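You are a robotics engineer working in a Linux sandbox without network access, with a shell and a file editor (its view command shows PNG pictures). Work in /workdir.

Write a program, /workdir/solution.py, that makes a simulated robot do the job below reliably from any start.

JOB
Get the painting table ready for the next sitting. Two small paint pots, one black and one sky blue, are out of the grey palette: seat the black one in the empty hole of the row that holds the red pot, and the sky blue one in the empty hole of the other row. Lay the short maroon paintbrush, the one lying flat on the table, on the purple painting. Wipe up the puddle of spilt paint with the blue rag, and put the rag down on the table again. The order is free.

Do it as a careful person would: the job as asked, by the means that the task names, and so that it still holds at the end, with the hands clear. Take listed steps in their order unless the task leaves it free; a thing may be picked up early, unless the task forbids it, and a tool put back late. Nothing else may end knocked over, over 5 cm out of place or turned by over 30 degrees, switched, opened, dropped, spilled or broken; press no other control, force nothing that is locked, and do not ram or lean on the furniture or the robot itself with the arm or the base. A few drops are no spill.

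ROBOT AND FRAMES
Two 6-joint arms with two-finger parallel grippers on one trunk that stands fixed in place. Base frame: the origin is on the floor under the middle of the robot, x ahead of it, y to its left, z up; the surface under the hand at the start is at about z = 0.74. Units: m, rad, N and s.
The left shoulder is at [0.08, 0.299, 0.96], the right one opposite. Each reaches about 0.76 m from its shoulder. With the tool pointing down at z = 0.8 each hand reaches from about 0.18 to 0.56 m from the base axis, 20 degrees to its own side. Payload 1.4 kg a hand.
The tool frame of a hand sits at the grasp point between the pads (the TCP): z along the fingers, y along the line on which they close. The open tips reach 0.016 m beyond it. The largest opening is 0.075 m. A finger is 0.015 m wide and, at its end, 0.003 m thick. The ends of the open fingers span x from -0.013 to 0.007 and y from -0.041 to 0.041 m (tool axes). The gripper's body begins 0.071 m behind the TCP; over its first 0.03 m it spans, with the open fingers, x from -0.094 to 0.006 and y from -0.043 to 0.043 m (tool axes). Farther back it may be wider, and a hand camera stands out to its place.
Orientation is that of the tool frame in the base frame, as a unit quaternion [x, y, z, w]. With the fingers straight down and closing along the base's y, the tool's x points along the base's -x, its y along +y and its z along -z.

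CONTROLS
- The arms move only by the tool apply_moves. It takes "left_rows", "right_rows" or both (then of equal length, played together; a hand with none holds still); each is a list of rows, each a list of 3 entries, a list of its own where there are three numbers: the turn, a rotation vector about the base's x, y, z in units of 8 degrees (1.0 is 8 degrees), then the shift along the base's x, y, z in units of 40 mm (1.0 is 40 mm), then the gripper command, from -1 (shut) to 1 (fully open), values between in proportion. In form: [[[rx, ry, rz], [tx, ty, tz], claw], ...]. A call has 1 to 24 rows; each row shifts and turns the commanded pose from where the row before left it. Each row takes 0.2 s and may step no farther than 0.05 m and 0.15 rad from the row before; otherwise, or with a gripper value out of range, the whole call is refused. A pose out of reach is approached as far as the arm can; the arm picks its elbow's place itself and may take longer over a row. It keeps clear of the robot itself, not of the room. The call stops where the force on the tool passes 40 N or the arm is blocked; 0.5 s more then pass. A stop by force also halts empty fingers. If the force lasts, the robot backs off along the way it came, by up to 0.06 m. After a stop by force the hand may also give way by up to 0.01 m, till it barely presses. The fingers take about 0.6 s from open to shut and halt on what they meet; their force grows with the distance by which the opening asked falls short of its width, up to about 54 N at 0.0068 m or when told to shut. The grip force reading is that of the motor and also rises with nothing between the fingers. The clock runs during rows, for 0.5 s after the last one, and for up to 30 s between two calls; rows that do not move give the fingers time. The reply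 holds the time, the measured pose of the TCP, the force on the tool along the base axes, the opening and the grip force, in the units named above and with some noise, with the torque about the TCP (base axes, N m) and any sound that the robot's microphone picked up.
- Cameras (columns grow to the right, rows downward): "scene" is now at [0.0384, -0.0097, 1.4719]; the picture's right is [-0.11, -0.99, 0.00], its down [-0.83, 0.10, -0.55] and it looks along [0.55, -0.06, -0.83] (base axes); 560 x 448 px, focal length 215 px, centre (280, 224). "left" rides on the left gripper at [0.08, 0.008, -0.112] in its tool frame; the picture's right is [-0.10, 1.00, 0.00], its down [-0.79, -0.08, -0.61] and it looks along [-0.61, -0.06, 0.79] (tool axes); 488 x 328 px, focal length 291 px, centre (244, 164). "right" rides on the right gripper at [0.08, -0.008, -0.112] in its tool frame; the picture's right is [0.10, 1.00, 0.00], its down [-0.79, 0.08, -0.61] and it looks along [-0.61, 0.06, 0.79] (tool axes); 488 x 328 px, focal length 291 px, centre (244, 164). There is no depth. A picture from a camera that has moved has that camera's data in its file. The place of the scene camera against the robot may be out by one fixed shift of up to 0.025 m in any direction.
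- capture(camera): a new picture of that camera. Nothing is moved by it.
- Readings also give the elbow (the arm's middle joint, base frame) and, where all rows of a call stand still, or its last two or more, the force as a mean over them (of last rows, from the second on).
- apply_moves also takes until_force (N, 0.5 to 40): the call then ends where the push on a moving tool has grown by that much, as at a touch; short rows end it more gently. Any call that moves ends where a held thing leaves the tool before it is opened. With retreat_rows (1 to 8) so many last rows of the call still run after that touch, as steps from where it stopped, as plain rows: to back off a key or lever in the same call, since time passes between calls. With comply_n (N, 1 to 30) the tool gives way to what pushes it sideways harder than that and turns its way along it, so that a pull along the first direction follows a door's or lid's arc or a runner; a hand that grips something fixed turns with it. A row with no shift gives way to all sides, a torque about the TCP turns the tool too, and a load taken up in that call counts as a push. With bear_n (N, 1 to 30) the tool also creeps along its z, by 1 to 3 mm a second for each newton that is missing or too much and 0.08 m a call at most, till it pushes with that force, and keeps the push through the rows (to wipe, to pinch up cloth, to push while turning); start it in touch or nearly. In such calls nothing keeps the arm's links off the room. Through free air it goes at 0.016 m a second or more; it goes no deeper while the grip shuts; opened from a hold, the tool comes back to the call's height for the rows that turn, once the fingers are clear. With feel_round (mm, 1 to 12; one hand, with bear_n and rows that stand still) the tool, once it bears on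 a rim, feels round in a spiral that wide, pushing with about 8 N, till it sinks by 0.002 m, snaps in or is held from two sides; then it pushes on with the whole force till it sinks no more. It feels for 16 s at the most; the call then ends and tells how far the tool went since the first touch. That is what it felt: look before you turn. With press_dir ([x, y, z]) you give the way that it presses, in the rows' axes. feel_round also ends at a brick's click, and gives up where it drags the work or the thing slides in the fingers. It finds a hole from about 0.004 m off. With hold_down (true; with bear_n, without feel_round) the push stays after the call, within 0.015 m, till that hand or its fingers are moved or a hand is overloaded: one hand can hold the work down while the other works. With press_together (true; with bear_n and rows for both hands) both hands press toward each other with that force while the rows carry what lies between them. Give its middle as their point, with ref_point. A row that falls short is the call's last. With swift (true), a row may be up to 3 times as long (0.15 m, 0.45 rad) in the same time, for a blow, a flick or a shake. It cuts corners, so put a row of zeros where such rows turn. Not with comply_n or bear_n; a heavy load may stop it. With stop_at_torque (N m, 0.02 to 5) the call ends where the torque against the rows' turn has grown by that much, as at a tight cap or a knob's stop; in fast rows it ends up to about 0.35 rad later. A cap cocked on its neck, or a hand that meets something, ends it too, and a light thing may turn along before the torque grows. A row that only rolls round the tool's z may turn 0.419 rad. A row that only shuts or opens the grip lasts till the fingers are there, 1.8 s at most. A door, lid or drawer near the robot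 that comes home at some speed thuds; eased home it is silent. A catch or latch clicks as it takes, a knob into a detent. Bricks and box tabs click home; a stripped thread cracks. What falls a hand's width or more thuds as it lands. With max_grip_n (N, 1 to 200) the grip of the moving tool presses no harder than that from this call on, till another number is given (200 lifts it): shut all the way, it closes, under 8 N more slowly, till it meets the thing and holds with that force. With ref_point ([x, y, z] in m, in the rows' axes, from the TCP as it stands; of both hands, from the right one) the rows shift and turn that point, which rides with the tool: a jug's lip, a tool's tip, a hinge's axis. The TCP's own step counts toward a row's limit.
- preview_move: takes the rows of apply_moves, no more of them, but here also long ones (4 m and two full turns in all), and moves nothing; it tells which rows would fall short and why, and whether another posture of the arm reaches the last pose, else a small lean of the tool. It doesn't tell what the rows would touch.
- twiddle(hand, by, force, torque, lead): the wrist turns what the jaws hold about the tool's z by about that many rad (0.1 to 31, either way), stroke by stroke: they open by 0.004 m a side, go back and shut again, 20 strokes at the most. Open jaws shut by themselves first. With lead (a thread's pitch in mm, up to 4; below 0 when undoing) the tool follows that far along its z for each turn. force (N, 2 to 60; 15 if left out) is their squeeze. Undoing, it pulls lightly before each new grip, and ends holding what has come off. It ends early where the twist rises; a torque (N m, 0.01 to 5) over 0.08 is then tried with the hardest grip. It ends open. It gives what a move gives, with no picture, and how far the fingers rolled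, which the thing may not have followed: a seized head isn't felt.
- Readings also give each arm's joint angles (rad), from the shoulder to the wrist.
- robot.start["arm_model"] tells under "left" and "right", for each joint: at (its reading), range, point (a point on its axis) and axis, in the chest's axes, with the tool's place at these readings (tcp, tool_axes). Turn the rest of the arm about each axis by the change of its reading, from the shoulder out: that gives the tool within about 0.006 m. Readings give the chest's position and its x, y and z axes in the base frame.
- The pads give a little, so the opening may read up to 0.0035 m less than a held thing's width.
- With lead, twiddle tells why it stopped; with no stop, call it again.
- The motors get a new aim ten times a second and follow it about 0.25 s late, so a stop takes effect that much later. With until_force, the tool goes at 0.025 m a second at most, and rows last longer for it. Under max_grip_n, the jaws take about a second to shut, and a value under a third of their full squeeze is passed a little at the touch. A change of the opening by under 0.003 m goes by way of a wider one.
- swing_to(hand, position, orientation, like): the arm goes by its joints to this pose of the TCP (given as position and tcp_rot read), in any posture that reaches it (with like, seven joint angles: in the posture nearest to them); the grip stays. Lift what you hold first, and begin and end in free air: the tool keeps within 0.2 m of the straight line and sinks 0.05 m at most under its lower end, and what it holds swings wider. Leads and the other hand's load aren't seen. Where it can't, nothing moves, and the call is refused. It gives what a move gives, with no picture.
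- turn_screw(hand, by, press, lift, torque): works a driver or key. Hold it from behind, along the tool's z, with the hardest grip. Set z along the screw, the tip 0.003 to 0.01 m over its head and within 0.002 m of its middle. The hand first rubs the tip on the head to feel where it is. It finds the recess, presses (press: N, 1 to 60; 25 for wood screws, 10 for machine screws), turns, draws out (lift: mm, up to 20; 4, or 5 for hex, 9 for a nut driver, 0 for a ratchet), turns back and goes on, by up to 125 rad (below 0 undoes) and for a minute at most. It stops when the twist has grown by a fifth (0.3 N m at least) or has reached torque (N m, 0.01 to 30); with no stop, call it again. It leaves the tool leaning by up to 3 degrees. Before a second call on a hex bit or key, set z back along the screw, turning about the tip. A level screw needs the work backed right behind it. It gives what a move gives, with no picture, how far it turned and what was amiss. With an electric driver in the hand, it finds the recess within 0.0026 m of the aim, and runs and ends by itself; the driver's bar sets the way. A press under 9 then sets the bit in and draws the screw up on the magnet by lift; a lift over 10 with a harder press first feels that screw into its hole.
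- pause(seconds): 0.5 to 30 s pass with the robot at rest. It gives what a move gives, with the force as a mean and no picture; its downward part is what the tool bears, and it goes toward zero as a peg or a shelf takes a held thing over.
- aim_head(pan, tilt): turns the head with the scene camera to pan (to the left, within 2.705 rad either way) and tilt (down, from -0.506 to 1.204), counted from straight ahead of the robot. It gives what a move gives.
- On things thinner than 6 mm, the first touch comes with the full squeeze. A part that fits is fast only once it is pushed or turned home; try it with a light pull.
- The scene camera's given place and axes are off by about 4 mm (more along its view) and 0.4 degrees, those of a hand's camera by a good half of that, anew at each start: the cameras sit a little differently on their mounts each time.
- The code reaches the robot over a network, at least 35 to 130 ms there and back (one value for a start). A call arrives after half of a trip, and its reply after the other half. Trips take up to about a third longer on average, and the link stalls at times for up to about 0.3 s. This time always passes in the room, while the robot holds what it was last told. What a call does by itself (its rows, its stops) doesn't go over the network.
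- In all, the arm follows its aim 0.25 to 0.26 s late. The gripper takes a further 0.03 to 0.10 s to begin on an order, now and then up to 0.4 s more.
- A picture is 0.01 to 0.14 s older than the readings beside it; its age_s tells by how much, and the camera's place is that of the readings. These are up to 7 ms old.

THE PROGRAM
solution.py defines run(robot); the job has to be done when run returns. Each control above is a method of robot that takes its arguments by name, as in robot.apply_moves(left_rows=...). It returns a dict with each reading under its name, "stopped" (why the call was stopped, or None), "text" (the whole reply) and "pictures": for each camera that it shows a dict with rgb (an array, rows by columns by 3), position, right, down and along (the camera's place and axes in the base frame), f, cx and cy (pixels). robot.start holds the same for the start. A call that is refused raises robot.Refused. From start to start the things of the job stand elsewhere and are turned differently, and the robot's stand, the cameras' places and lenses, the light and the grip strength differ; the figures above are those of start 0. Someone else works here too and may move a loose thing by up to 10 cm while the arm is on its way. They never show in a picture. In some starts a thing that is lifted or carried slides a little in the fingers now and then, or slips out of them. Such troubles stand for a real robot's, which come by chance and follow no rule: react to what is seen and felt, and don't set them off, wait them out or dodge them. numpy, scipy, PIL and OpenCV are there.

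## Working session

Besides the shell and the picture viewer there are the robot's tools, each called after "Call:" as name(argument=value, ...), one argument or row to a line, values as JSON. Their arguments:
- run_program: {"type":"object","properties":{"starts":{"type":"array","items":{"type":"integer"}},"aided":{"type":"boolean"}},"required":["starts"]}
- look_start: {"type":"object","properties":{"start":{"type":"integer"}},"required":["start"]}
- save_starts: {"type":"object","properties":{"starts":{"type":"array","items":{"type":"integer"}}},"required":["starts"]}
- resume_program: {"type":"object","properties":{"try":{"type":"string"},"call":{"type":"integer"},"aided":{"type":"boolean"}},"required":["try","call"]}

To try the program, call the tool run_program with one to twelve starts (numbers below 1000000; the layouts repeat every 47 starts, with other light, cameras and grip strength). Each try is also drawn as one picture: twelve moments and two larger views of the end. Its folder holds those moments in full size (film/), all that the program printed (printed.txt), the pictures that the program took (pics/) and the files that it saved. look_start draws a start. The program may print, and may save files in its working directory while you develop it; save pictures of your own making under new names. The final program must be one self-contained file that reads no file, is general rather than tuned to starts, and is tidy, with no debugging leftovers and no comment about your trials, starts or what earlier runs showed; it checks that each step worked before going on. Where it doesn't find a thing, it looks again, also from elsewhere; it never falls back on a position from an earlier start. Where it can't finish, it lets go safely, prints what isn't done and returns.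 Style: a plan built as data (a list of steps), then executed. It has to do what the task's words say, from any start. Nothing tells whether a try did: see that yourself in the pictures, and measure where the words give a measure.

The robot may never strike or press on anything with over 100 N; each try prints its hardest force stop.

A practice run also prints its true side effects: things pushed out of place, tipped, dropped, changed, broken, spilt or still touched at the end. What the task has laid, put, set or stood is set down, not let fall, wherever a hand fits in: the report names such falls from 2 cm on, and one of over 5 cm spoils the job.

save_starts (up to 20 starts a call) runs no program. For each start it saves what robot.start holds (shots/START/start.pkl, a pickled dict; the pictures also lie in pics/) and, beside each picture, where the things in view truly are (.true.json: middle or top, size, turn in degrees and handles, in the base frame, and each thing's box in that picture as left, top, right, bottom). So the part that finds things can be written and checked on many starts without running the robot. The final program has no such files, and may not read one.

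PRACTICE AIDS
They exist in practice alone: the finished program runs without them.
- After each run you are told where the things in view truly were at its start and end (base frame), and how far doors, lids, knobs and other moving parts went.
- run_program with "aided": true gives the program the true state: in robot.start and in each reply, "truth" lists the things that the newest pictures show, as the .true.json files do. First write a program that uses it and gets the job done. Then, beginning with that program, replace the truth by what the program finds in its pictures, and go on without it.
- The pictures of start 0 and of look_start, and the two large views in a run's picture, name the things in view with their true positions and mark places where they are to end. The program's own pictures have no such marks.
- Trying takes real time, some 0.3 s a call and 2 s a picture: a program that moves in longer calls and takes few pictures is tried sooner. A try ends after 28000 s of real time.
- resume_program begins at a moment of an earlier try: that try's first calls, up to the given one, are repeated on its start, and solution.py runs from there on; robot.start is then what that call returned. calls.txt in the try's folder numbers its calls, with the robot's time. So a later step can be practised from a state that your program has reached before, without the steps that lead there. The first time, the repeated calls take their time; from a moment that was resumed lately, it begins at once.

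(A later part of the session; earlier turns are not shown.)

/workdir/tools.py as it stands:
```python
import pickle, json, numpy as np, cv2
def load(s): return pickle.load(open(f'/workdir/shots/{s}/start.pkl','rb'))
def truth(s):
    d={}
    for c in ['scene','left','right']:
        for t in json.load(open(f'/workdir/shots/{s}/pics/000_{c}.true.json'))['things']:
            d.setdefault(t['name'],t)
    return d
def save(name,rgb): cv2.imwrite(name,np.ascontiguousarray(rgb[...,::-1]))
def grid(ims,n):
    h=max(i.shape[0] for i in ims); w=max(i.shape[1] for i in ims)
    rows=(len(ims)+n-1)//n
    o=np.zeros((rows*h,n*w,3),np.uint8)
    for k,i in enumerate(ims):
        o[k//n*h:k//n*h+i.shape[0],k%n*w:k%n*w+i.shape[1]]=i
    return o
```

View /workdir/tmp/g0.png

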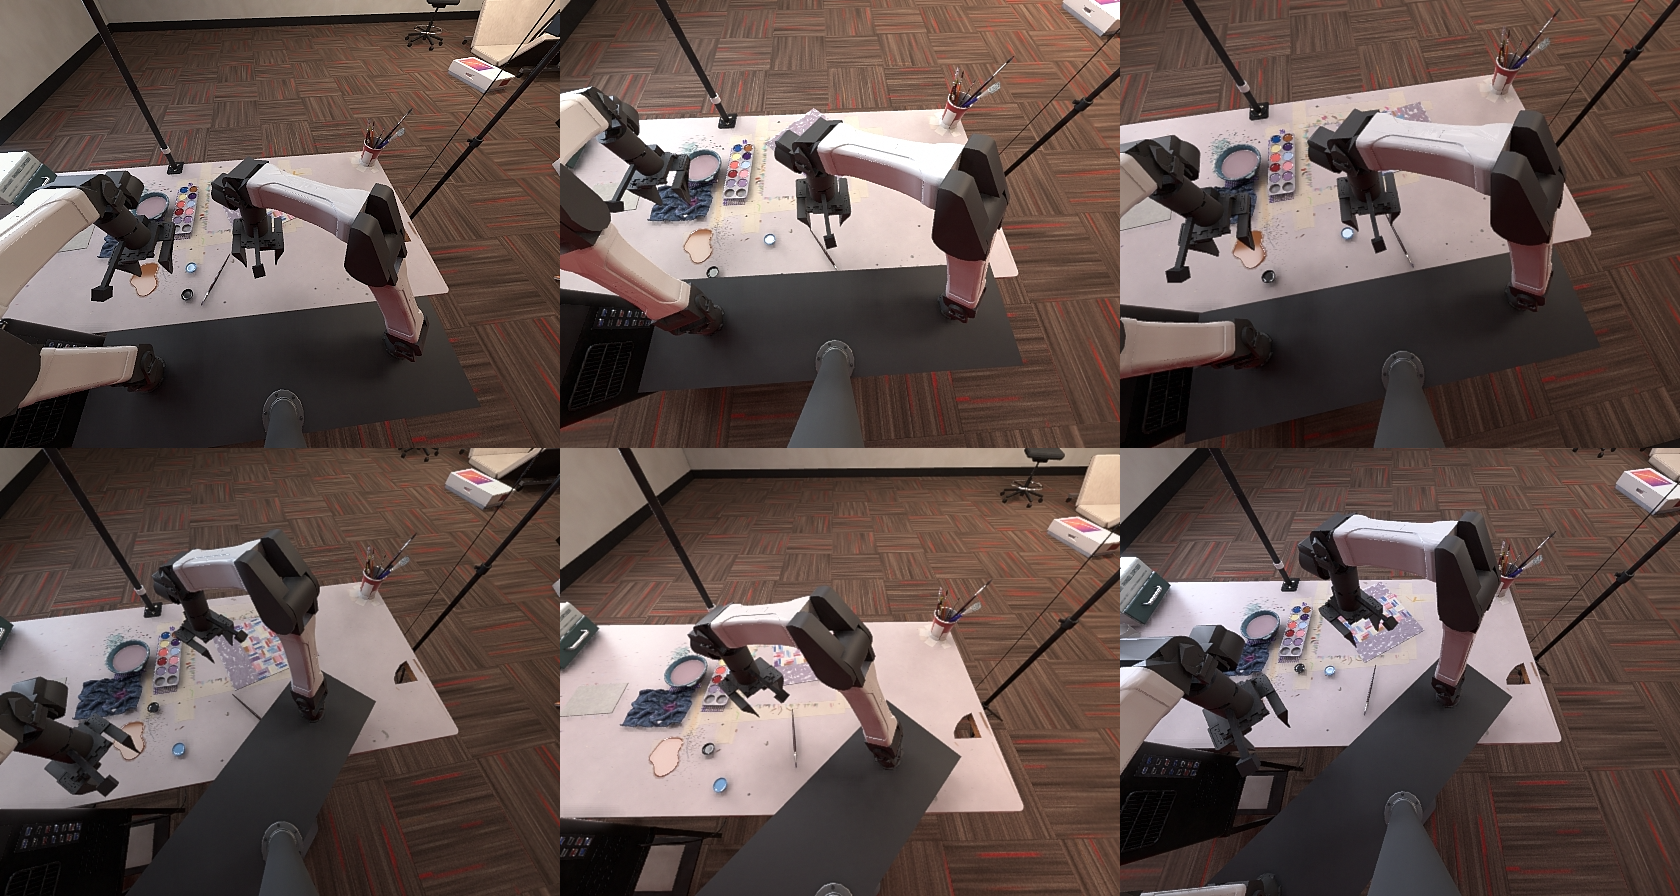

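View /workdir/tmp/g1.png

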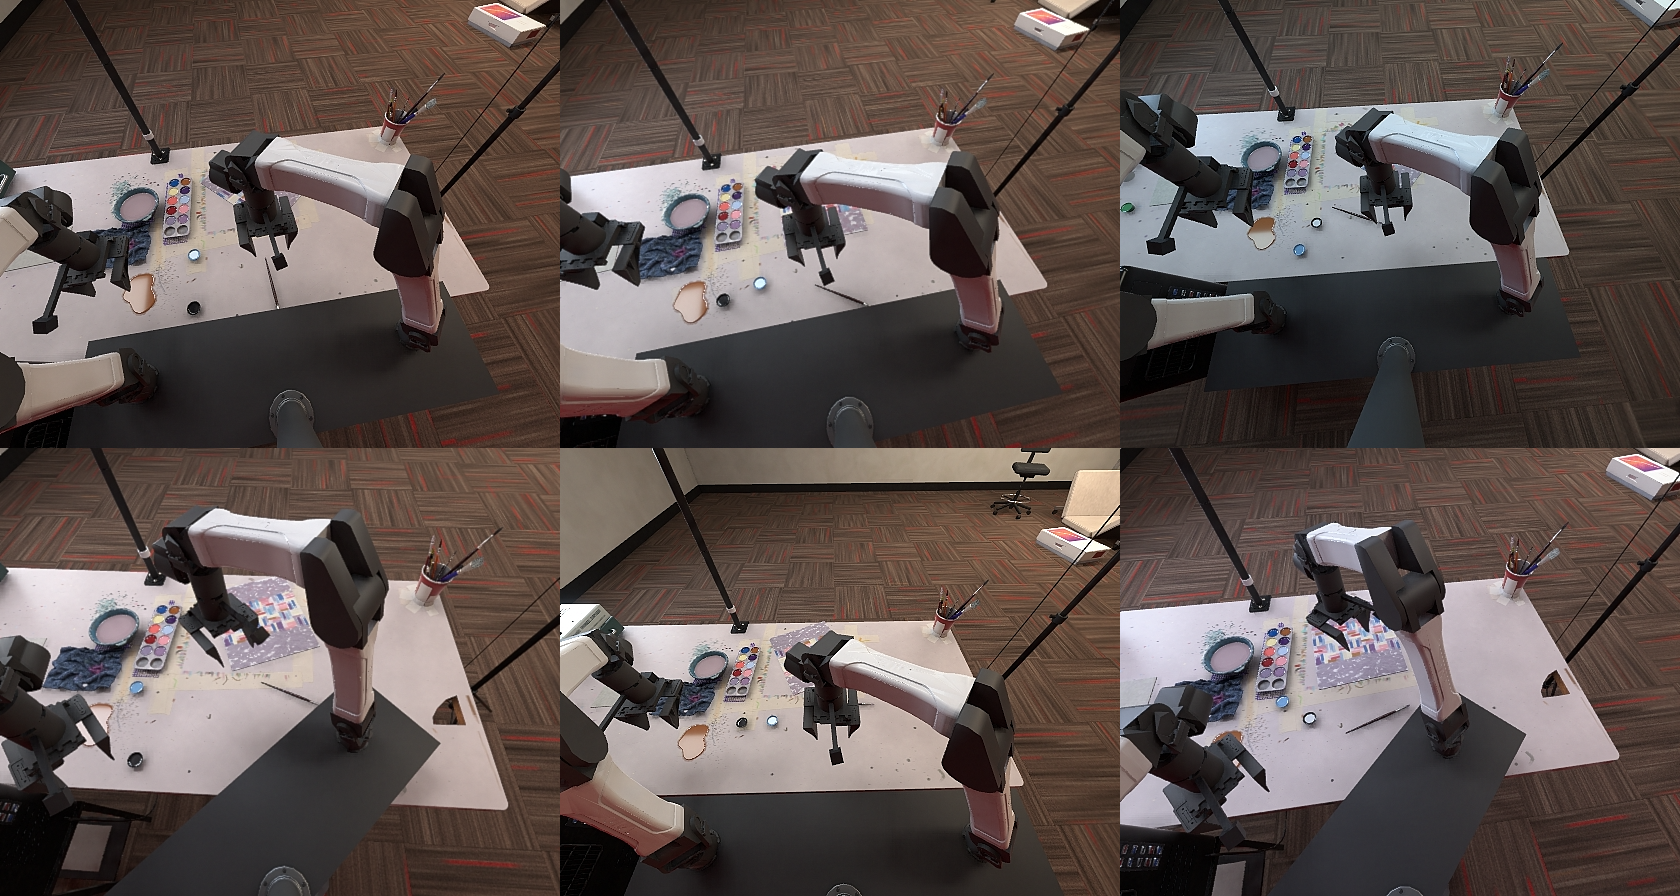

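View /workdir/tmp/l.png

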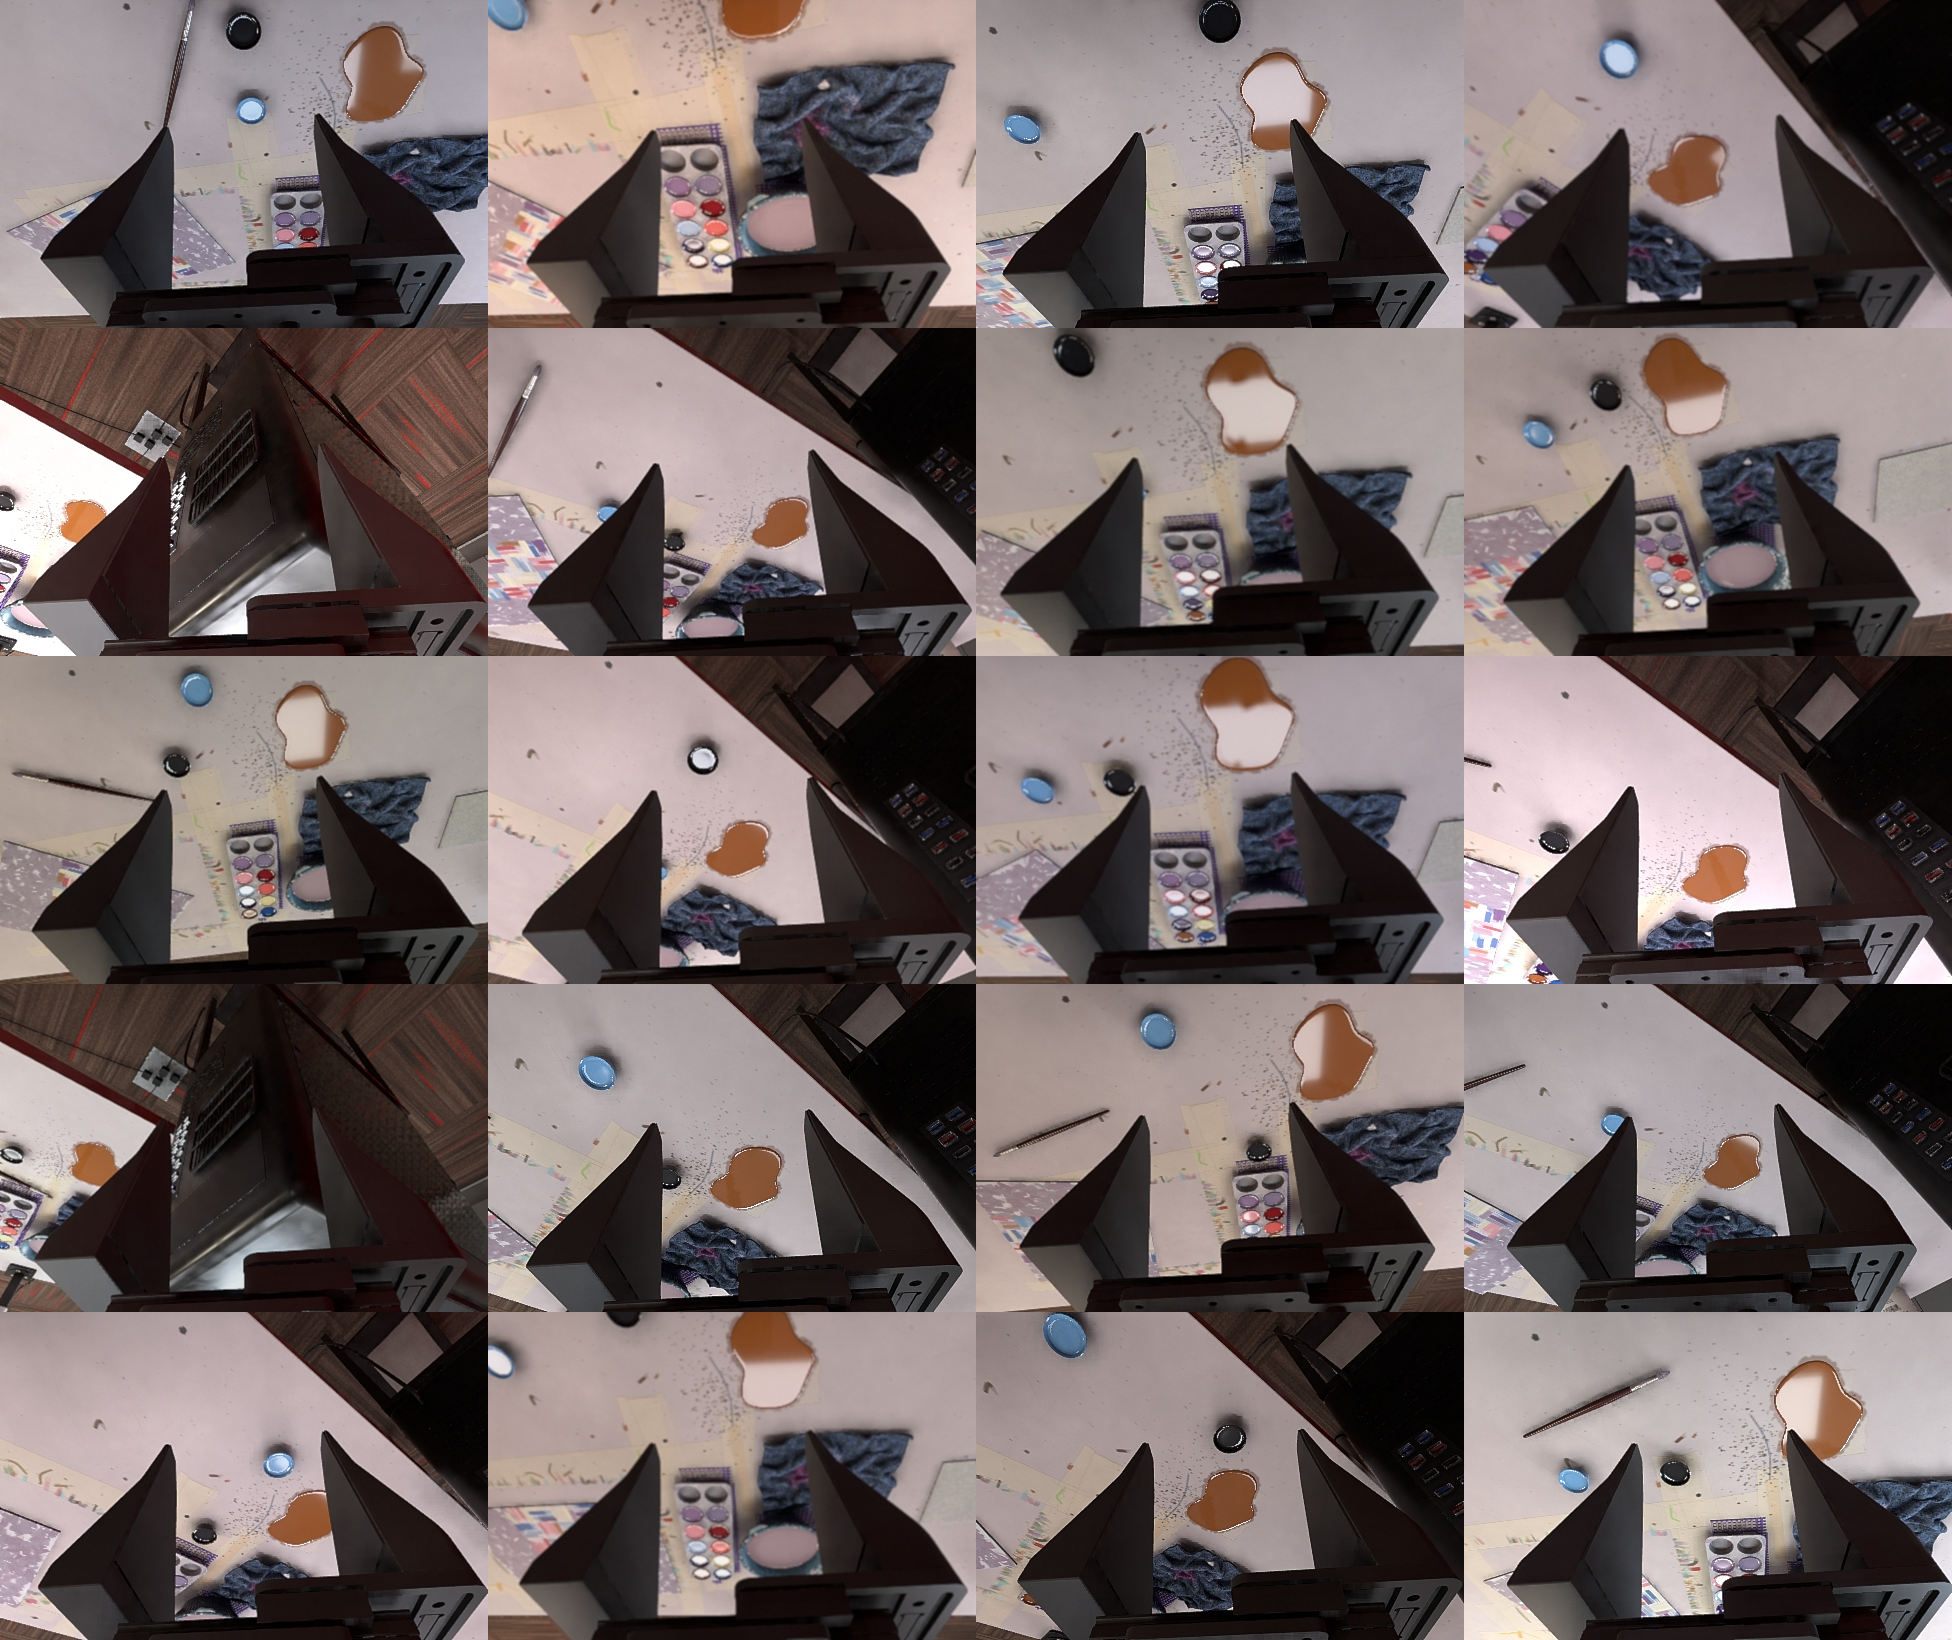

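Call:
save_starts(
  starts=[20,21,22,23,24,25,26,27,28,29,30,31,32,33,34,35,36,37,38,39],
)

```text
shots/20: start.pkl, pics/000_scene.true.json, pics/000_right.true.json, pics/000_left.true.json
shots/21: start.pkl, pics/000_scene.true.json, pics/000_right.true.json, pics/000_left.true.json
shots/22: start.pkl, pics/000_scene.true.json, pics/000_right.true.json, pics/000_left.true.json
shots/23: start.pkl, pics/000_scene.true.json, pics/000_right.true.json, pics/000_left.true.json
shots/24: start.pkl, pics/000_scene.true.json, pics/000_right.true.json, pics/000_left.true.json
shots/25: start.pkl, pics/000_scene.true.json, pics/000_right.true.json, pics/000_left.true.json
shots/26: start.pkl, pics/000_scene.true.json, pics/000_right.true.json, pics/000_left.true.json
shots/27: start.pkl, pics/000_scene.true.json, pics/000_right.true.json, pics/000_left.true.json
shots/28: start.pkl, pics/000_scene.true.json, pics/000_right.true.json, pics/000_left.true.json
shots/29: start.pkl, pics/000_scene.true.json, pics/000_right.true.json, pics/000_left.true.json
shots/30: start.pkl, pics/000_scene.true.json, pics/000_right.true.json, pics/000_left.true.json
shots/31: start.pkl, pics/000_scene.true.json, pics/000_right.true.json, pics/000_left.true.json
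shots/32: start.pkl, pics/000_scene.true.json, pics/000_right.true.json, pics/000_left.true.json
shots/33: start.pkl, pics/000_scene.true.json, pics/000_right.true.json, pics/000_left.true.json
shots/34: start.pkl, pics/000_scene.true.json, pics/000_right.true.json, pics/000_left.true.json
shots/35: start.pkl, pics/000_scene.true.json, pics/000_right.true.json, pics/000_left.true.json
shots/36: start.pkl, pics/000_scene.true.json, pics/000_right.true.json, pics/000_left.true.json
shots/37: start.pkl, pics/000_scene.true.json, pics/000_right.true.json, pics/000_left.true.json
shots/38: start.pkl, pics/000_scene.true.json, pics/000_right.true.json, pics/000_left.true.json
shots/39: start.pkl, pics/000_scene.true.json, pics/000_right.true.json, pics/000_left.true.json
```

Call:
save_starts(
  starts=[40,41,42,43,44,45,46,47,48,51],
)

```text
shots/40: start.pkl, pics/000_scene.true.json, pics/000_right.true.json, pics/000_left.true.json
shots/41: start.pkl, pics/000_scene.true.json, pics/000_right.true.json, pics/000_left.true.json
shots/42: start.pkl, pics/000_scene.true.json, pics/000_right.true.json, pics/000_left.true.json
shots/43: start.pkl, pics/000_scene.true.json, pics/000_right.true.json, pics/000_left.true.json
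shots/44: start.pkl, pics/000_scene.true.json, pics/000_right.true.json, pics/000_left.true.json
shots/45: start.pkl, pics/000_scene.true.json, pics/000_right.true.json, pics/000_left.true.json
shots/46: start.pkl, pics/000_scene.true.json, pics/000_right.true.json, pics/000_left.true.json
shots/47: start.pkl, pics/000_scene.true.json, pics/000_right.true.json, pics/000_left.true.json
shots/48: start.pkl, pics/000_scene.true.json, pics/000_right.true.json, pics/000_left.true.json
shots/51: start.pkl, pics/000_scene.true.json, pics/000_right.true.json, pics/000_left.true.json
```

```bash
cd /workdir; python3 -c "
from tools import *
import matplotlib
" 2>&1 | tail -1; python3 -c "
from tools import *
L=np.array([.06,.3]);R=np.array([.06,-.3])
def d(p): return '%.2f/%.2f'%(np.linalg.norm(np.array(p[:2])-L),np.linalg.norm(np.array(p[:2])-R))
names=set()
for s in list(range(49))+[51]:
    t=truth(s); st=load(s); names|=set(t)
    g=lambda k:t[k].get('centre',t[k].get('top')) if k in t else [np.nan]*3
    print(s,int(abs(t['painting table']['yaw'])),g('near right palette socket')[:2],d(g('near right palette socket')),'blk',g('black paint pot')[:2],'sky',g('sky blue paint pot')[:2],'br',g('short maroon paintbrush')[:2],int(t['short maroon paintbrush']['yaw']) if 'short maroon paintbrush' in t else None,'cv',d(g('painted canvas panel')),'rag',d(g('paint rag')), np.round(st['pictures']['scene']['position'],2))
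print(names)
"
```

```text
ModuleNotFoundError: No module named 'matplotlib'
0 180 [0.541, 0.361] 0.48/0.82 blk [0.273, 0.282] sky [0.369, 0.281] br [0.325, 0.19] 154 cv 0.67/0.67 rag 0.51/0.95 [ 0.04 -0.01  1.47]
1 180 [0.491, 0.361] 0.44/0.79 blk [0.203, 0.373] sky [0.304, 0.203] br [0.251, 0.019] -149 cv 0.70/0.73 rag 0.47/0.92 [ 0.02 -0.    1.46]
2 180 [0.541, 0.311] 0.48/0.78 blk [0.25, 0.329] sky [0.339, 0.095] br [0.293, -0.056] -165 cv 0.74/0.65 rag 0.49/0.90 [ 0.02 -0.01  1.46]
3 135 [0.567, -0.127] 0.66/0.54 blk [0.508, -0.049] sky [0.338, -0.004] br [0.232, -0.228] 173 cv 0.84/0.36 rag 0.67/0.68 [-0.   -0.07  1.47]
4 135 [0.638, -0.056] 0.68/0.63 blk [0.477, 0.032] sky [0.357, 0.057] br [0.322, -0.181] 145 cv 0.93/0.55 rag 0.71/0.78 [ 0.02 -0.06  1.48]
5 135 [0.638, -0.056] 0.68/0.63 blk [0.535, -0.053] sky [0.448, -0.125] br [0.288, -0.182] 126 cv 0.85/0.48 rag 0.71/0.78 [ 0.01 -0.05  1.46]
6 180 [0.491, 0.311] 0.43/0.75 blk [0.225, 0.228] sky [0.392, 0.23] br [0.251, -0.003] -174 cv 0.68/0.68 rag 0.44/0.88 [ 0.03 -0.01  1.47]
7 180 [0.491, 0.311] 0.43/0.75 blk [0.281, 0.296] sky [0.312, 0.192] br [0.225, -0.05] -123 cv 0.63/0.61 rag 0.44/0.88 [ 0.04 -0.02  1.47]
8 180 [0.541, 0.361] 0.48/0.82 blk [0.367, 0.251] sky [0.273, 0.301] br [0.389, 0.112] -114 cv 0.70/0.69 rag 0.51/0.95 [ 0.02 -0.01  1.46]
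9 135 [0.638, -0.056] 0.68/0.63 blk [0.39, 0.098] sky [0.574, -0.003] br [0.263, -0.318] -156 cv 0.88/0.50 rag 0.71/0.78 [ 0.01 -0.06  1.47]
10 180 [0.541, 0.411] 0.49/0.86 blk [0.407, 0.339] sky [0.412, 0.235] br [0.477, -0.032] -93 cv 0.70/0.80 rag 0.54/0.99 [ 0.05 -0.    1.48]
11 135 [0.603, -0.162] 0.71/0.56 blk [0.412, -0.171] sky [0.515, -0.16] br [0.259, -0.29] -117 cv 0.90/0.49 rag 0.72/0.70 [ 0.01 -0.07  1.47]
12 135 [0.638, -0.056] 0.68/0.63 blk [0.503, 0.009] sky [0.406, -0.071] br [0.553, -0.05] 35 cv 0.78/0.35 rag 0.71/0.78 [ 0.   -0.04  1.46]
13 135 [0.603, -0.092] 0.67/0.58 blk [0.499, -0.011] sky [0.344, -0.052] br [0.325, -0.284] -134 cv 0.90/0.49 rag 0.69/0.73 [ 0.   -0.06  1.46]
14 180 [0.541, 0.411] 0.49/0.86 blk [0.474, 0.393] sky [0.282, 0.298] br [0.396, 0.103] -77 cv 0.66/0.68 rag 0.54/0.99 [ 0.04 -0.    1.47]
15 135 [0.603, -0.092] 0.67/0.58 blk [0.488, -0.137] sky [0.397, -0.063] br [0.305, -0.242] -83 cv 0.91/0.52 rag 0.69/0.73 [ 0.01 -0.07  1.48]
16 135 [0.603, -0.092] 0.67/0.58 blk [0.523, -0.053] sky [0.405, 0.063] br [0.244, -0.313] 160 cv 0.90/0.46 rag 0.69/0.73 [ 0.   -0.06  1.46]
17 180 [0.541, 0.361] 0.48/0.82 blk [0.284, 0.286] sky [0.332, 0.124] br [0.25, 0.016] -145 cv 0.69/0.75 rag 0.51/0.95 [ 0.03 -0.01  1.46]
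18 135 [0.603, -0.092] 0.67/0.58 blk [0.409, 0.113] sky [0.287, -0.031] br [0.203, -0.136] 125 cv 0.87/0.46 rag 0.69/0.73 [ 0.01 -0.06  1.47]
19 180 [0.541, 0.361] 0.48/0.82 blk [0.403, 0.273] sky [0.404, 0.141] br [0.312, 0.192] 107 cv 0.72/0.77 rag 0.51/0.95 [ 0.03 -0.01  1.47]
20 135 [0.567, -0.127] 0.66/0.54 blk [0.482, -0.114] sky [0.492, -0.042] br [0.301, -0.208] 117 cv 0.89/0.45 rag 0.67/0.68 [-0.   -0.06  1.46]
21 135 [0.638, -0.056] 0.68/0.63 blk [0.435, 0.056] sky [0.438, -0.15] br [0.214, -0.184] -128 cv 0.91/0.54 rag 0.71/0.78 [ 0.01 -0.06  1.47]
22 135 [0.603, -0.092] 0.67/0.58 blk [0.402, 0.082] sky [0.409, -0.174] br [0.294, -0.17] 54 cv 0.87/0.47 rag 0.69/0.73 [-0.   -0.05  1.46]
23 180 [0.541, 0.411] 0.49/0.86 blk [0.367, 0.403] sky [0.28, 0.339] br [0.347, 0.204] 175 cv 0.71/0.72 rag 0.54/0.99 [ 0.03 -0.    1.46]
24 135 [0.603, -0.092] 0.67/0.58 blk [0.4, 0.025] sky [0.449, -0.037] br [0.293, -0.144] 108 cv 0.91/0.52 rag 0.69/0.73 [ 0.   -0.05  1.46]
25 135 [0.567, -0.127] 0.66/0.54 blk [0.468, -0.072] sky [0.376, -0.014] br [0.253, -0.094] 121 cv 0.86/0.43 rag 0.67/0.68 [-0.   -0.05  1.46]
26 135 [0.603, -0.092] 0.67/0.58 blk [0.416, 0.102] sky [0.441, -0.008] br [0.253, -0.193] -130 cv 0.77/0.38 rag 0.69/0.73 [ 0.   -0.05  1.46]
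27 135 [0.567, -0.127] 0.66/0.54 blk [0.427, -0.132] sky [0.299, -0.002] br [0.296, -0.25] 71 cv 0.93/0.48 rag 0.67/0.68 [ 0.   -0.07  1.47]
28 135 [0.638, -0.056] 0.68/0.63 blk [0.433, 0.059] sky [0.458, -0.143] br [0.308, -0.222] -121 cv 0.86/0.47 rag 0.71/0.78 [ 0.01 -0.05  1.46]
29 180 [0.491, 0.361] 0.44/0.79 blk [0.429, 0.301] sky [0.217, 0.329] br [0.337, -0.061] -159 cv 0.66/0.64 rag 0.47/0.92 [ 0.03 -0.01  1.46]
30 135 [0.603, -0.092] 0.67/0.58 blk [0.49, -0.013] sky [0.339, -0.112] br [0.275, -0.26] -159 cv 0.85/0.38 rag 0.69/0.73 [ 0.01 -0.06  1.47]
31 180 [0.541, 0.361] 0.48/0.82 blk [0.41, 0.361] sky [0.412, 0.235] br [0.423, 0.016] 155 cv 0.72/0.80 rag 0.51/0.95 [ 0.03 -0.01  1.46]
32 135 [0.567, -0.127] 0.66/0.54 blk [0.349, -0.018] sky [0.305, -0.208] br [0.272, -0.342] 176 cv 0.96/0.52 rag 0.67/0.68 [ 0.   -0.06  1.47]
33 180 [0.491, 0.311] 0.43/0.75 blk [0.412, 0.28] sky [0.392, 0.165] br [0.237, -0.074] -153 cv 0.65/0.66 rag 0.44/0.88 [ 0.03 -0.01  1.46]
34 135 [0.603, -0.092] 0.67/0.58 blk [0.546, -0.028] sky [0.43, -0.165] br [0.25, -0.227] -113 cv 0.84/0.39 rag 0.69/0.73 [ 0.01 -0.06  1.47]
35 135 [0.603, -0.092] 0.67/0.58 blk [0.424, 0.082] sky [0.334, -0.013] br [0.43, -0.159] 57 cv 0.86/0.48 rag 0.69/0.73 [ 0.   -0.05  1.46]
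36 135 [0.638, -0.056] 0.68/0.63 blk [0.435, 0.1] sky [0.464, -0.106] br [0.3, -0.213] 155 cv 0.89/0.47 rag 0.71/0.78 [ 0.01 -0.05  1.46]
37 180 [0.491, 0.311] 0.43/0.75 blk [0.261, 0.245] sky [0.396, 0.066] br [0.228, -0.037] 174 cv 0.70/0.67 rag 0.44/0.88 [ 0.03 -0.02  1.46]
38 135 [0.638, -0.056] 0.68/0.63 blk [0.54, -0.029] sky [0.477, -0.103] br [0.272, -0.221] -106 cv 0.87/0.50 rag 0.71/0.78 [ 0.02 -0.06  1.48]
39 135 [0.638, -0.056] 0.68/0.63 blk [0.489, 0.066] sky [0.353, 0.019] br [0.318, -0.095] -141 cv 0.74/0.36 rag 0.71/0.78 [ 0.01 -0.05  1.46]
40 135 [0.603, -0.092] 0.67/0.58 blk [0.383, 0.074] sky [0.482, 0.0] br [0.259, -0.066] 127 cv 0.92/0.47 rag 0.69/0.73 [ 0.01 -0.06  1.47]
41 135 [0.638, -0.056] 0.68/0.63 blk [0.498, 0.068] sky [0.517, -0.101] br [0.236, -0.308] -150 cv 0.84/0.46 rag 0.71/0.78 [ 0.   -0.04  1.46]
42 135 [0.638, -0.056] 0.68/0.63 blk [0.492, -0.082] sky [0.382, 0.014] br [0.196, -0.119] 160 cv 0.90/0.49 rag 0.71/0.78 [ 0.   -0.05  1.46]
43 135 [0.603, -0.092] 0.67/0.58 blk [0.35, 0.033] sky [0.284, -0.023] br [0.238, -0.335] -145 cv 0.90/0.44 rag 0.69/0.73 [-0.   -0.05  1.46]
44 180 [0.491, 0.361] 0.44/0.79 blk [0.234, 0.286] sky [0.276, 0.351] br [0.214, 0.018] -140 cv 0.72/0.73 rag 0.47/0.92 [ 0.02 -0.01  1.46]
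45 135 [0.603, -0.162] 0.71/0.56 blk [0.503, -0.152] sky [0.524, -0.078] br [0.195, -0.244] -169 cv 0.88/0.39 rag 0.72/0.70 [-0.   -0.06  1.46]
46 135 [0.603, -0.092] 0.67/0.58 blk [0.474, -0.12] sky [0.482, -0.004] br [0.358, -0.214] -110 cv 0.87/0.44 rag 0.69/0.73 [ 0.   -0.06  1.47]
47 180 [0.541, 0.361] 0.48/0.82 blk [0.273, 0.282] sky [0.369, 0.281] br [0.325, 0.19] 154 cv 0.67/0.67 rag 0.51/0.95 [ 0.04 -0.01  1.48]
48 180 [0.491, 0.361] 0.44/0.79 blk [0.203, 0.373] sky [0.304, 0.203] br [0.251, 0.019] -149 cv 0.70/0.73 rag 0.47/0.92 [ 0.04 -0.01  1.47]
51 135 [0.638, -0.056] 0.68/0.63 blk [0.477, 0.032] sky [0.357, 0.057] br [0.322, -0.181] 145 cv 0.93/0.55 rag 0.71/0.78 [ 0.01 -0.04  1.46]
{'ice blue paint pot', 'short maroon paintbrush', 'small canvas panel', 'black paint pot', 'far right palette socket', 'tablet', 'pink paint pot', 'painted canvas panel', 'paint palette', 'paint rag', 'grey paint pot', 'near right palette socket', 'cream paint pot', 'mauve paint pot', 'coral paint pot', 'painting table', 'brown paint pot', 'violet paint pot', 'sky blue paint pot', 'rinse bowl', 'red paint pot'}
```

```bash
cd /workdir; cat >> tools.py <<'E'
def proj(p,X):
    X=np.asarray(X,float)-np.asarray(p['position']); z=X@np.asarray(p['along'])
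    return np.stack([p['cx']+p['f']*(X@np.asarray(p['right']))/z,p['cy']+p['f']*(X@np.asarray(p['down']))/z],-1)
def topview(p,c,half,res,z=0.74):
    n=int(2*half/res); g=(np.arange(n)-n/2+.5)*res
    X=np.stack(np.broadcast_arrays(c[0]-g[:,None],c[1]-g[None,:],z),-1)
    uv=proj(p,X).astype(np.float32)-.5
    return cv2.remap(p['rgb'],uv[...,0],uv[...,1],cv2.INTER_CUBIC)
E
python3 -c "
from tools import *
ims=[]
for s in [1,2,3,6,7,9,10,11,15,17,18,19]:
    t=truth(s); p=load(s)['pictures']['scene']
    c=np.array(t['paint palette']['centre'][:2])*.7+.3*np.array(t['black paint pot']['centre'][:2])
    im=topview(p,c,.2,.001,.755)
    for k,v in t.items():
        if 'pot' in k or 'socket' in k:
            q=v.get('centre',v.get('top')); cv2.circle(im,(int(200+(c[1]-q[1])*1000),int(200+(c[0]-q[0])*1000)),2,(0,255,0),-1)
    ims.append(im)
save('tmp/a.png',grid(ims,4))
for s in range(49):
    for k,v in truth(s).items():
        if k in ('small canvas panel','tablet','paint rag') and s in (4,12,21,22,23): print(s,v)
t={}
for s in range(49):
    tt=truth(s)
    if 'paint palette' not in tt: continue
    pc=np.array(tt['paint palette']['centre']); a=np.radians(tt['painting table']['yaw']-180); R=np.array([[np.cos(a),np.sin(a)],[-np.sin(a),np.cos(a)]])
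    for k,v in tt.items():
        if k in ('black paint pot','sky blue paint pot','short maroon paintbrush','painted canvas panel'): continue
        q=v.get('centre',v.get('top')); t.setdefault(k,[]).append([*(R@(np.array(q[:2])-pc[:2])),q[2]])
for k,v in t.items(): print(k,len(v),np.mean(v,0).round(4),np.std(v,0).round(4))
"
```

```text
4 {'name': 'paint rag', 'centre': [0.74, 0.08, 0.749], 'corners': [[0.625, 0.058, 0.754], [0.724, -0.039, 0.75], [0.854, 0.096, 0.743], [0.763, 0.198, 0.748]], 'top_z': 0.761, 'box': [60, 240, 135, 279]}
4 {'name': 'tablet', 'centre': [0.571, 0.541, 1.034], 'size': [0.236, 0.168, 0.009], 'yaw': 137.0, 'tilt': 0, 'foot_top_z': [1.03, 1.039]}
12 {'name': 'paint rag', 'centre': [0.74, 0.08, 0.749], 'corners': [[0.625, 0.058, 0.754], [0.724, -0.039, 0.75], [0.854, 0.096, 0.743], [0.763, 0.198, 0.748]], 'top_z': 0.761, 'box': [73, 159, 143, 198]}
12 {'name': 'tablet', 'centre': [0.571, 0.541, 1.034], 'size': [0.236, 0.168, 0.009], 'yaw': 136.0, 'tilt': 0, 'foot_top_z': [1.03, 1.039]}
21 {'name': 'paint rag', 'centre': [0.74, 0.08, 0.749], 'corners': [[0.625, 0.058, 0.754], [0.724, -0.039, 0.75], [0.854, 0.096, 0.743], [0.763, 0.198, 0.748]], 'top_z': 0.761, 'box': [24, 211, 112, 256]}
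22 {'name': 'paint rag', 'centre': [0.705, 0.044, 0.749], 'corners': [[0.589, 0.023, 0.754], [0.688, -0.074, 0.75], [0.819, 0.061, 0.743], [0.728, 0.163, 0.748]], 'top_z': 0.761, 'box': [88, 169, 151, 206]}
23 {'name': 'paint rag', 'centre': [0.517, 0.579, 0.749], 'corners': [[0.451, 0.483, 0.754], [0.589, 0.484, 0.75], [0.586, 0.672, 0.743], [0.45, 0.68, 0.748]], 'top_z': 0.761, 'box': [69, 172, 134, 210]}
near right palette socket 39 [-0.1046  0.0233  0.743 ] [0.0004 0.0005 0.    ]
far right palette socket 39 [-0.1056 -0.0188  0.743 ] [0.0003 0.0005 0.    ]
paint rag 39 [-0.1286  0.1915  0.749 ] [0.0004 0.0005 0.    ]
painting table 39 [-0.0766 -0.023   0.74  ] [0.0003 0.0005 0.    ]
mauve paint pot 39 [-0.0636 -0.0198  0.751 ] [0.0004 0.0004 0.    ]
grey paint pot 39 [-0.0626  0.0223  0.751 ] [0.0004 0.0003 0.    ]
pink paint pot 39 [-0.0218 -0.0207  0.751 ] [0.0003 0.0005 0.    ]
red paint pot 39 [-0.0207  0.0214  0.751 ] [0.0002 0.0005 0.    ]
paint palette 39 [0.    0.    0.748] [0. 0. 0.]
rinse bowl 13 [-0.005  0.125  0.766] [0. 0. 0.]
coral paint pot 28 [0.0213 0.0204 0.751 ] [0.0004 0.0005 0.    ]
ice blue paint pot 37 [ 0.0203 -0.0217  0.751 ] [0.0003 0.0006 0.    ]
violet paint pot 17 [ 0.0627 -0.0221  0.751 ] [0.0003 0.0003 0.    ]
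tablet 1 [-0.5742  0.3988  1.034 ] [0. 0. 0.]
cream paint pot 1 [0.0636 0.0198 0.751 ] [0. 0. 0.]
brown paint pot 3 [ 0.1047 -0.0231  0.751 ] [0.     0.0007 0.    ]
```

View /workdir/tmp/a.png

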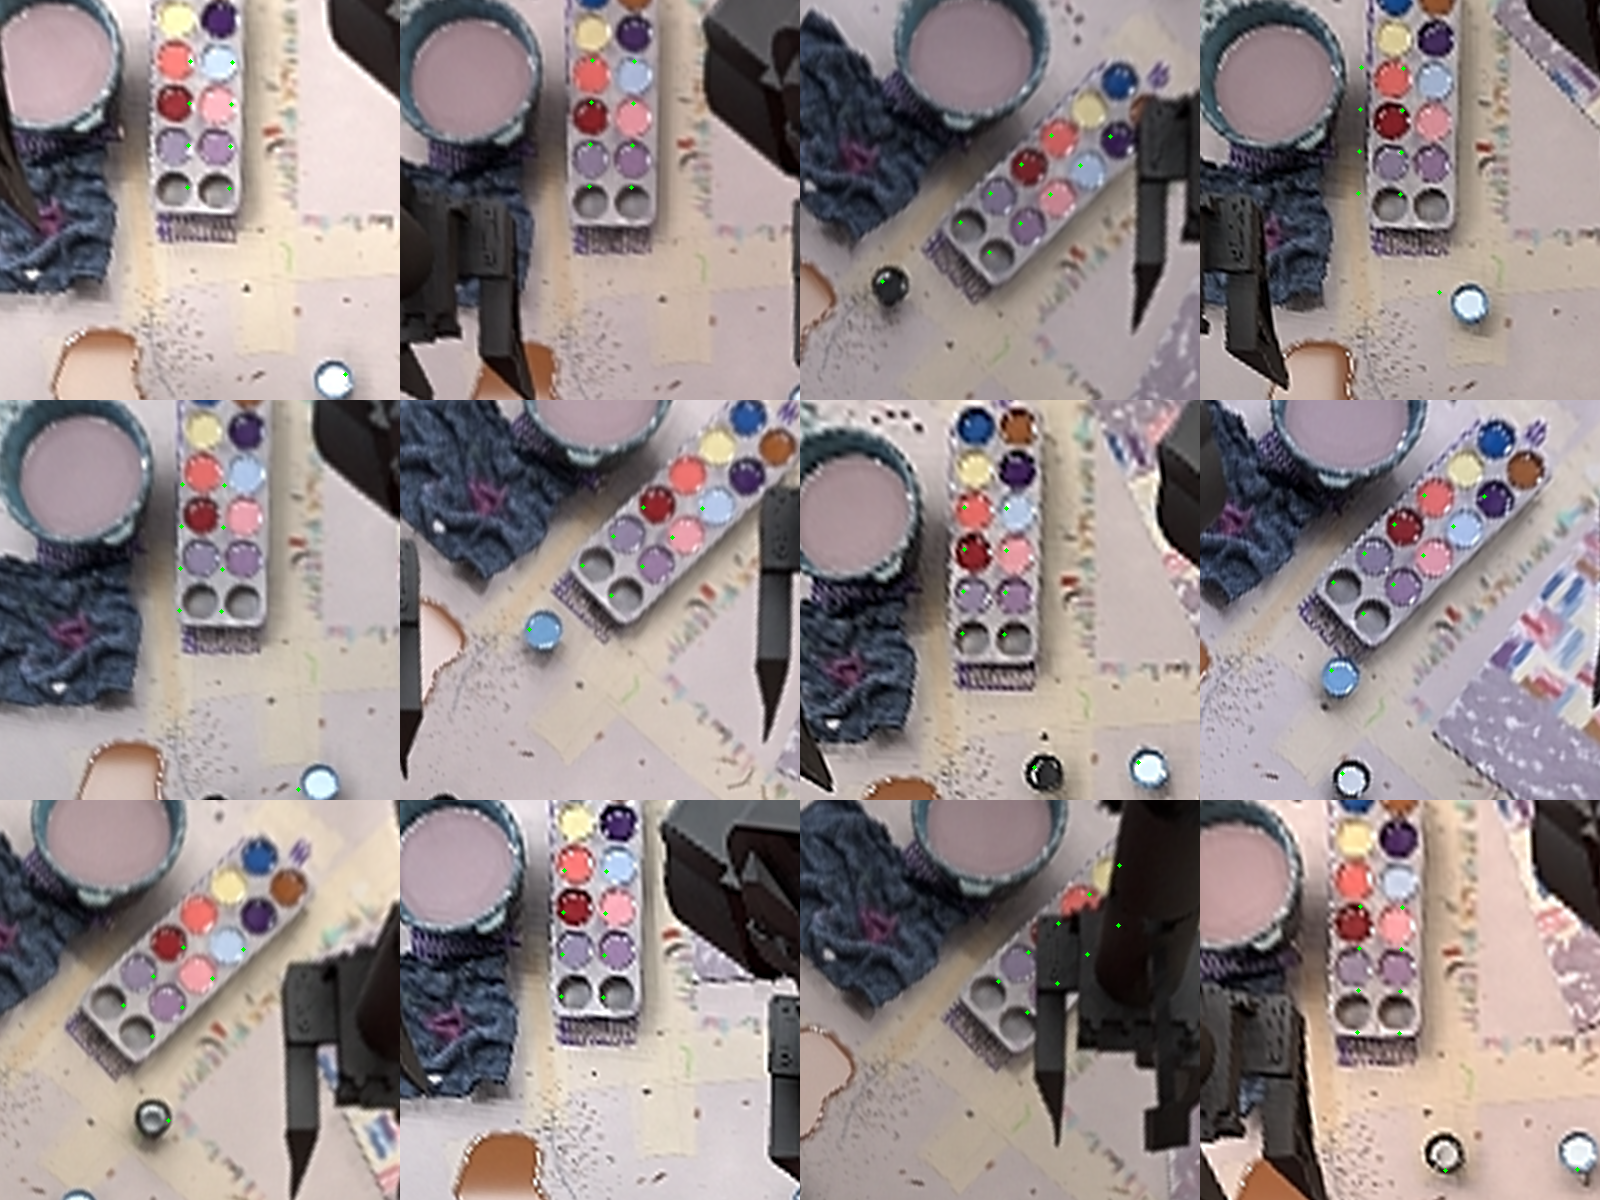

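```bash
cd /workdir; cat > lib0.py <<'E'
import math, pickle
import numpy as np, cv2
from scipy.spatial.transform import Rotation as Rot
def tool_axes(heading, tilt=0.0, roll=0.0):
    base=np.diag([-1.,1,-1])
    return (Rot.from_euler('z',heading)*Rot.from_euler('y',-tilt)).as_matrix()@base@Rot.from_euler('z',roll).as_matrix()
LOG=[]
class Arm:
    def __init__(s,robot,side):
        s.robot=robot; s.side=side; s.read(robot.start); s.cp=s.p.copy(); s.cR=s.R.copy(); s.claw=1.
    def read(s,r):
        s.r=r; s.p=np.array(r[s.side+'_position']); s.R=Rot.from_quat(r[s.side+'_tcp_rot']).as_matrix()
        s.f=np.array(r[s.side+'_ft_force']); s.w=r[s.side+'_gripper_width']
    def go(s,p=None,R=None,claw=None,step=.04,turn=.13,hold=0,tag='',**kw):
        p=s.cp if p is None else np.array(p,float); R=s.cR if R is None else R
        if claw is not None: s.claw=claw
        d=p-s.cp; w=Rot.from_matrix(R@s.cR.T).as_rotvec()
        n=max(1,math.ceil(np.linalg.norm(d)/step),math.ceil(np.linalg.norm(w)/turn))
        rows=[[list(w/n/math.radians(8)),list(d/n/.04),s.claw]]*n+[[[0,0,0],[0,0,0],s.claw]]*hold
        for i in range(0,len(rows),24):
            r=s.robot.apply_moves(**{s.side+'_rows':rows[i:i+24]},**kw); s.read(r)
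            if r['stopped']: break
        s.cp=p.copy(); s.cR=R.copy()
        print(tag,s.side,'cmd',s.cp.round(4),'err',((s.p-s.cp)*1000).round(1),'rot',np.degrees(Rot.from_matrix(s.R@s.cR.T).as_rotvec()).round(1),'f',s.f,'w',s.w,r['stopped'],list(r['pictures']),r['clock'])
        return r
def snap(robot,cam,tag):
    r=robot.capture(camera=cam); LOG.append((tag,dict(r))); pickle.dump(LOG,open('log.pkl','wb')); return r
def thing(r,name):
    for t in r['truth']:
        if t['name']==name: return t
E
cat > e1.py <<'E'
def run(robot):
    L=Arm(robot,'left'); Rr=Arm(robot,'right')
    print(type(robot.start['truth']), str(robot.start['truth'])[:300])
    r=L.go(hold=1); print(r['text']); print([k for k in r])
    for i in range(3): L.go(hold=1,tag='zero')
    Rr.go([0.2,-0.5,0.98],tool_axes(-0.9))
    L.go([0.2,0.5,0.98],tool_axes(0.9))
    r=snap(robot,'scene','park'); print(r['text'])
    for pan,tilt in [(0.9,0.6),(-0.9,0.6),(0,0.3),(0.3,1.0)]:
        r=robot.aim_head(pan=pan,tilt=tilt); print(list(r['pictures'])); LOG.append(('head',dict(r)))
        if 'scene' not in r['pictures']: snap(robot,'scene','head')
    b=np.array([0.369,0.281,0.748])
    L.go(b+[0,0,.12],tool_axes(0)); snap(robot,'left','p12')
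    L.go(b+[0,0,.06]); snap(robot,'left','p6')
    for i in range(2): L.go(hold=1,tag='zero')
    for d in [[.001,0,0]]*4+[[-.001,0,0]]*4+[[0,.002,0]]*3+[[0,-.002,0]]*3+[[0,0,.002]]*3+[[0,0,-.002]]*3: L.go(L.cp+d,tag='small')
    L.go(b+[0,0,.08],tool_axes(0,.6)); snap(robot,'left','pt8')
    L.go(b+[0,0,.04],tool_axes(0,.6)); snap(robot,'left','pt4')
    L.go(b+[0,0,.1],tool_axes(0,.0))
    h=np.array([0.541,0.34,0.755])
    L.go(h+[-.02,0,.1],tool_axes(0,.15)); snap(robot,'left','h10')
    L.go(h+[0,0,.05],tool_axes(0,.2)); snap(robot,'left','h5')
    L.go(h+[0.04,0,.05],tool_axes(0,.3)); snap(robot,'left','h5b')
    L.go(h+[0,0,.05],tool_axes(0,.65)); snap(robot,'left','h5t')
    L.go(h+[0,0,.1],tool_axes(0,.65)); snap(robot,'left','h10t')
    r=robot.preview_move(left_rows=[[[0,0,0],[5,0,0],1]]); print(r['text'])
E
cat lib0.py e1.py > solution.py
```

```text
(no output)
```

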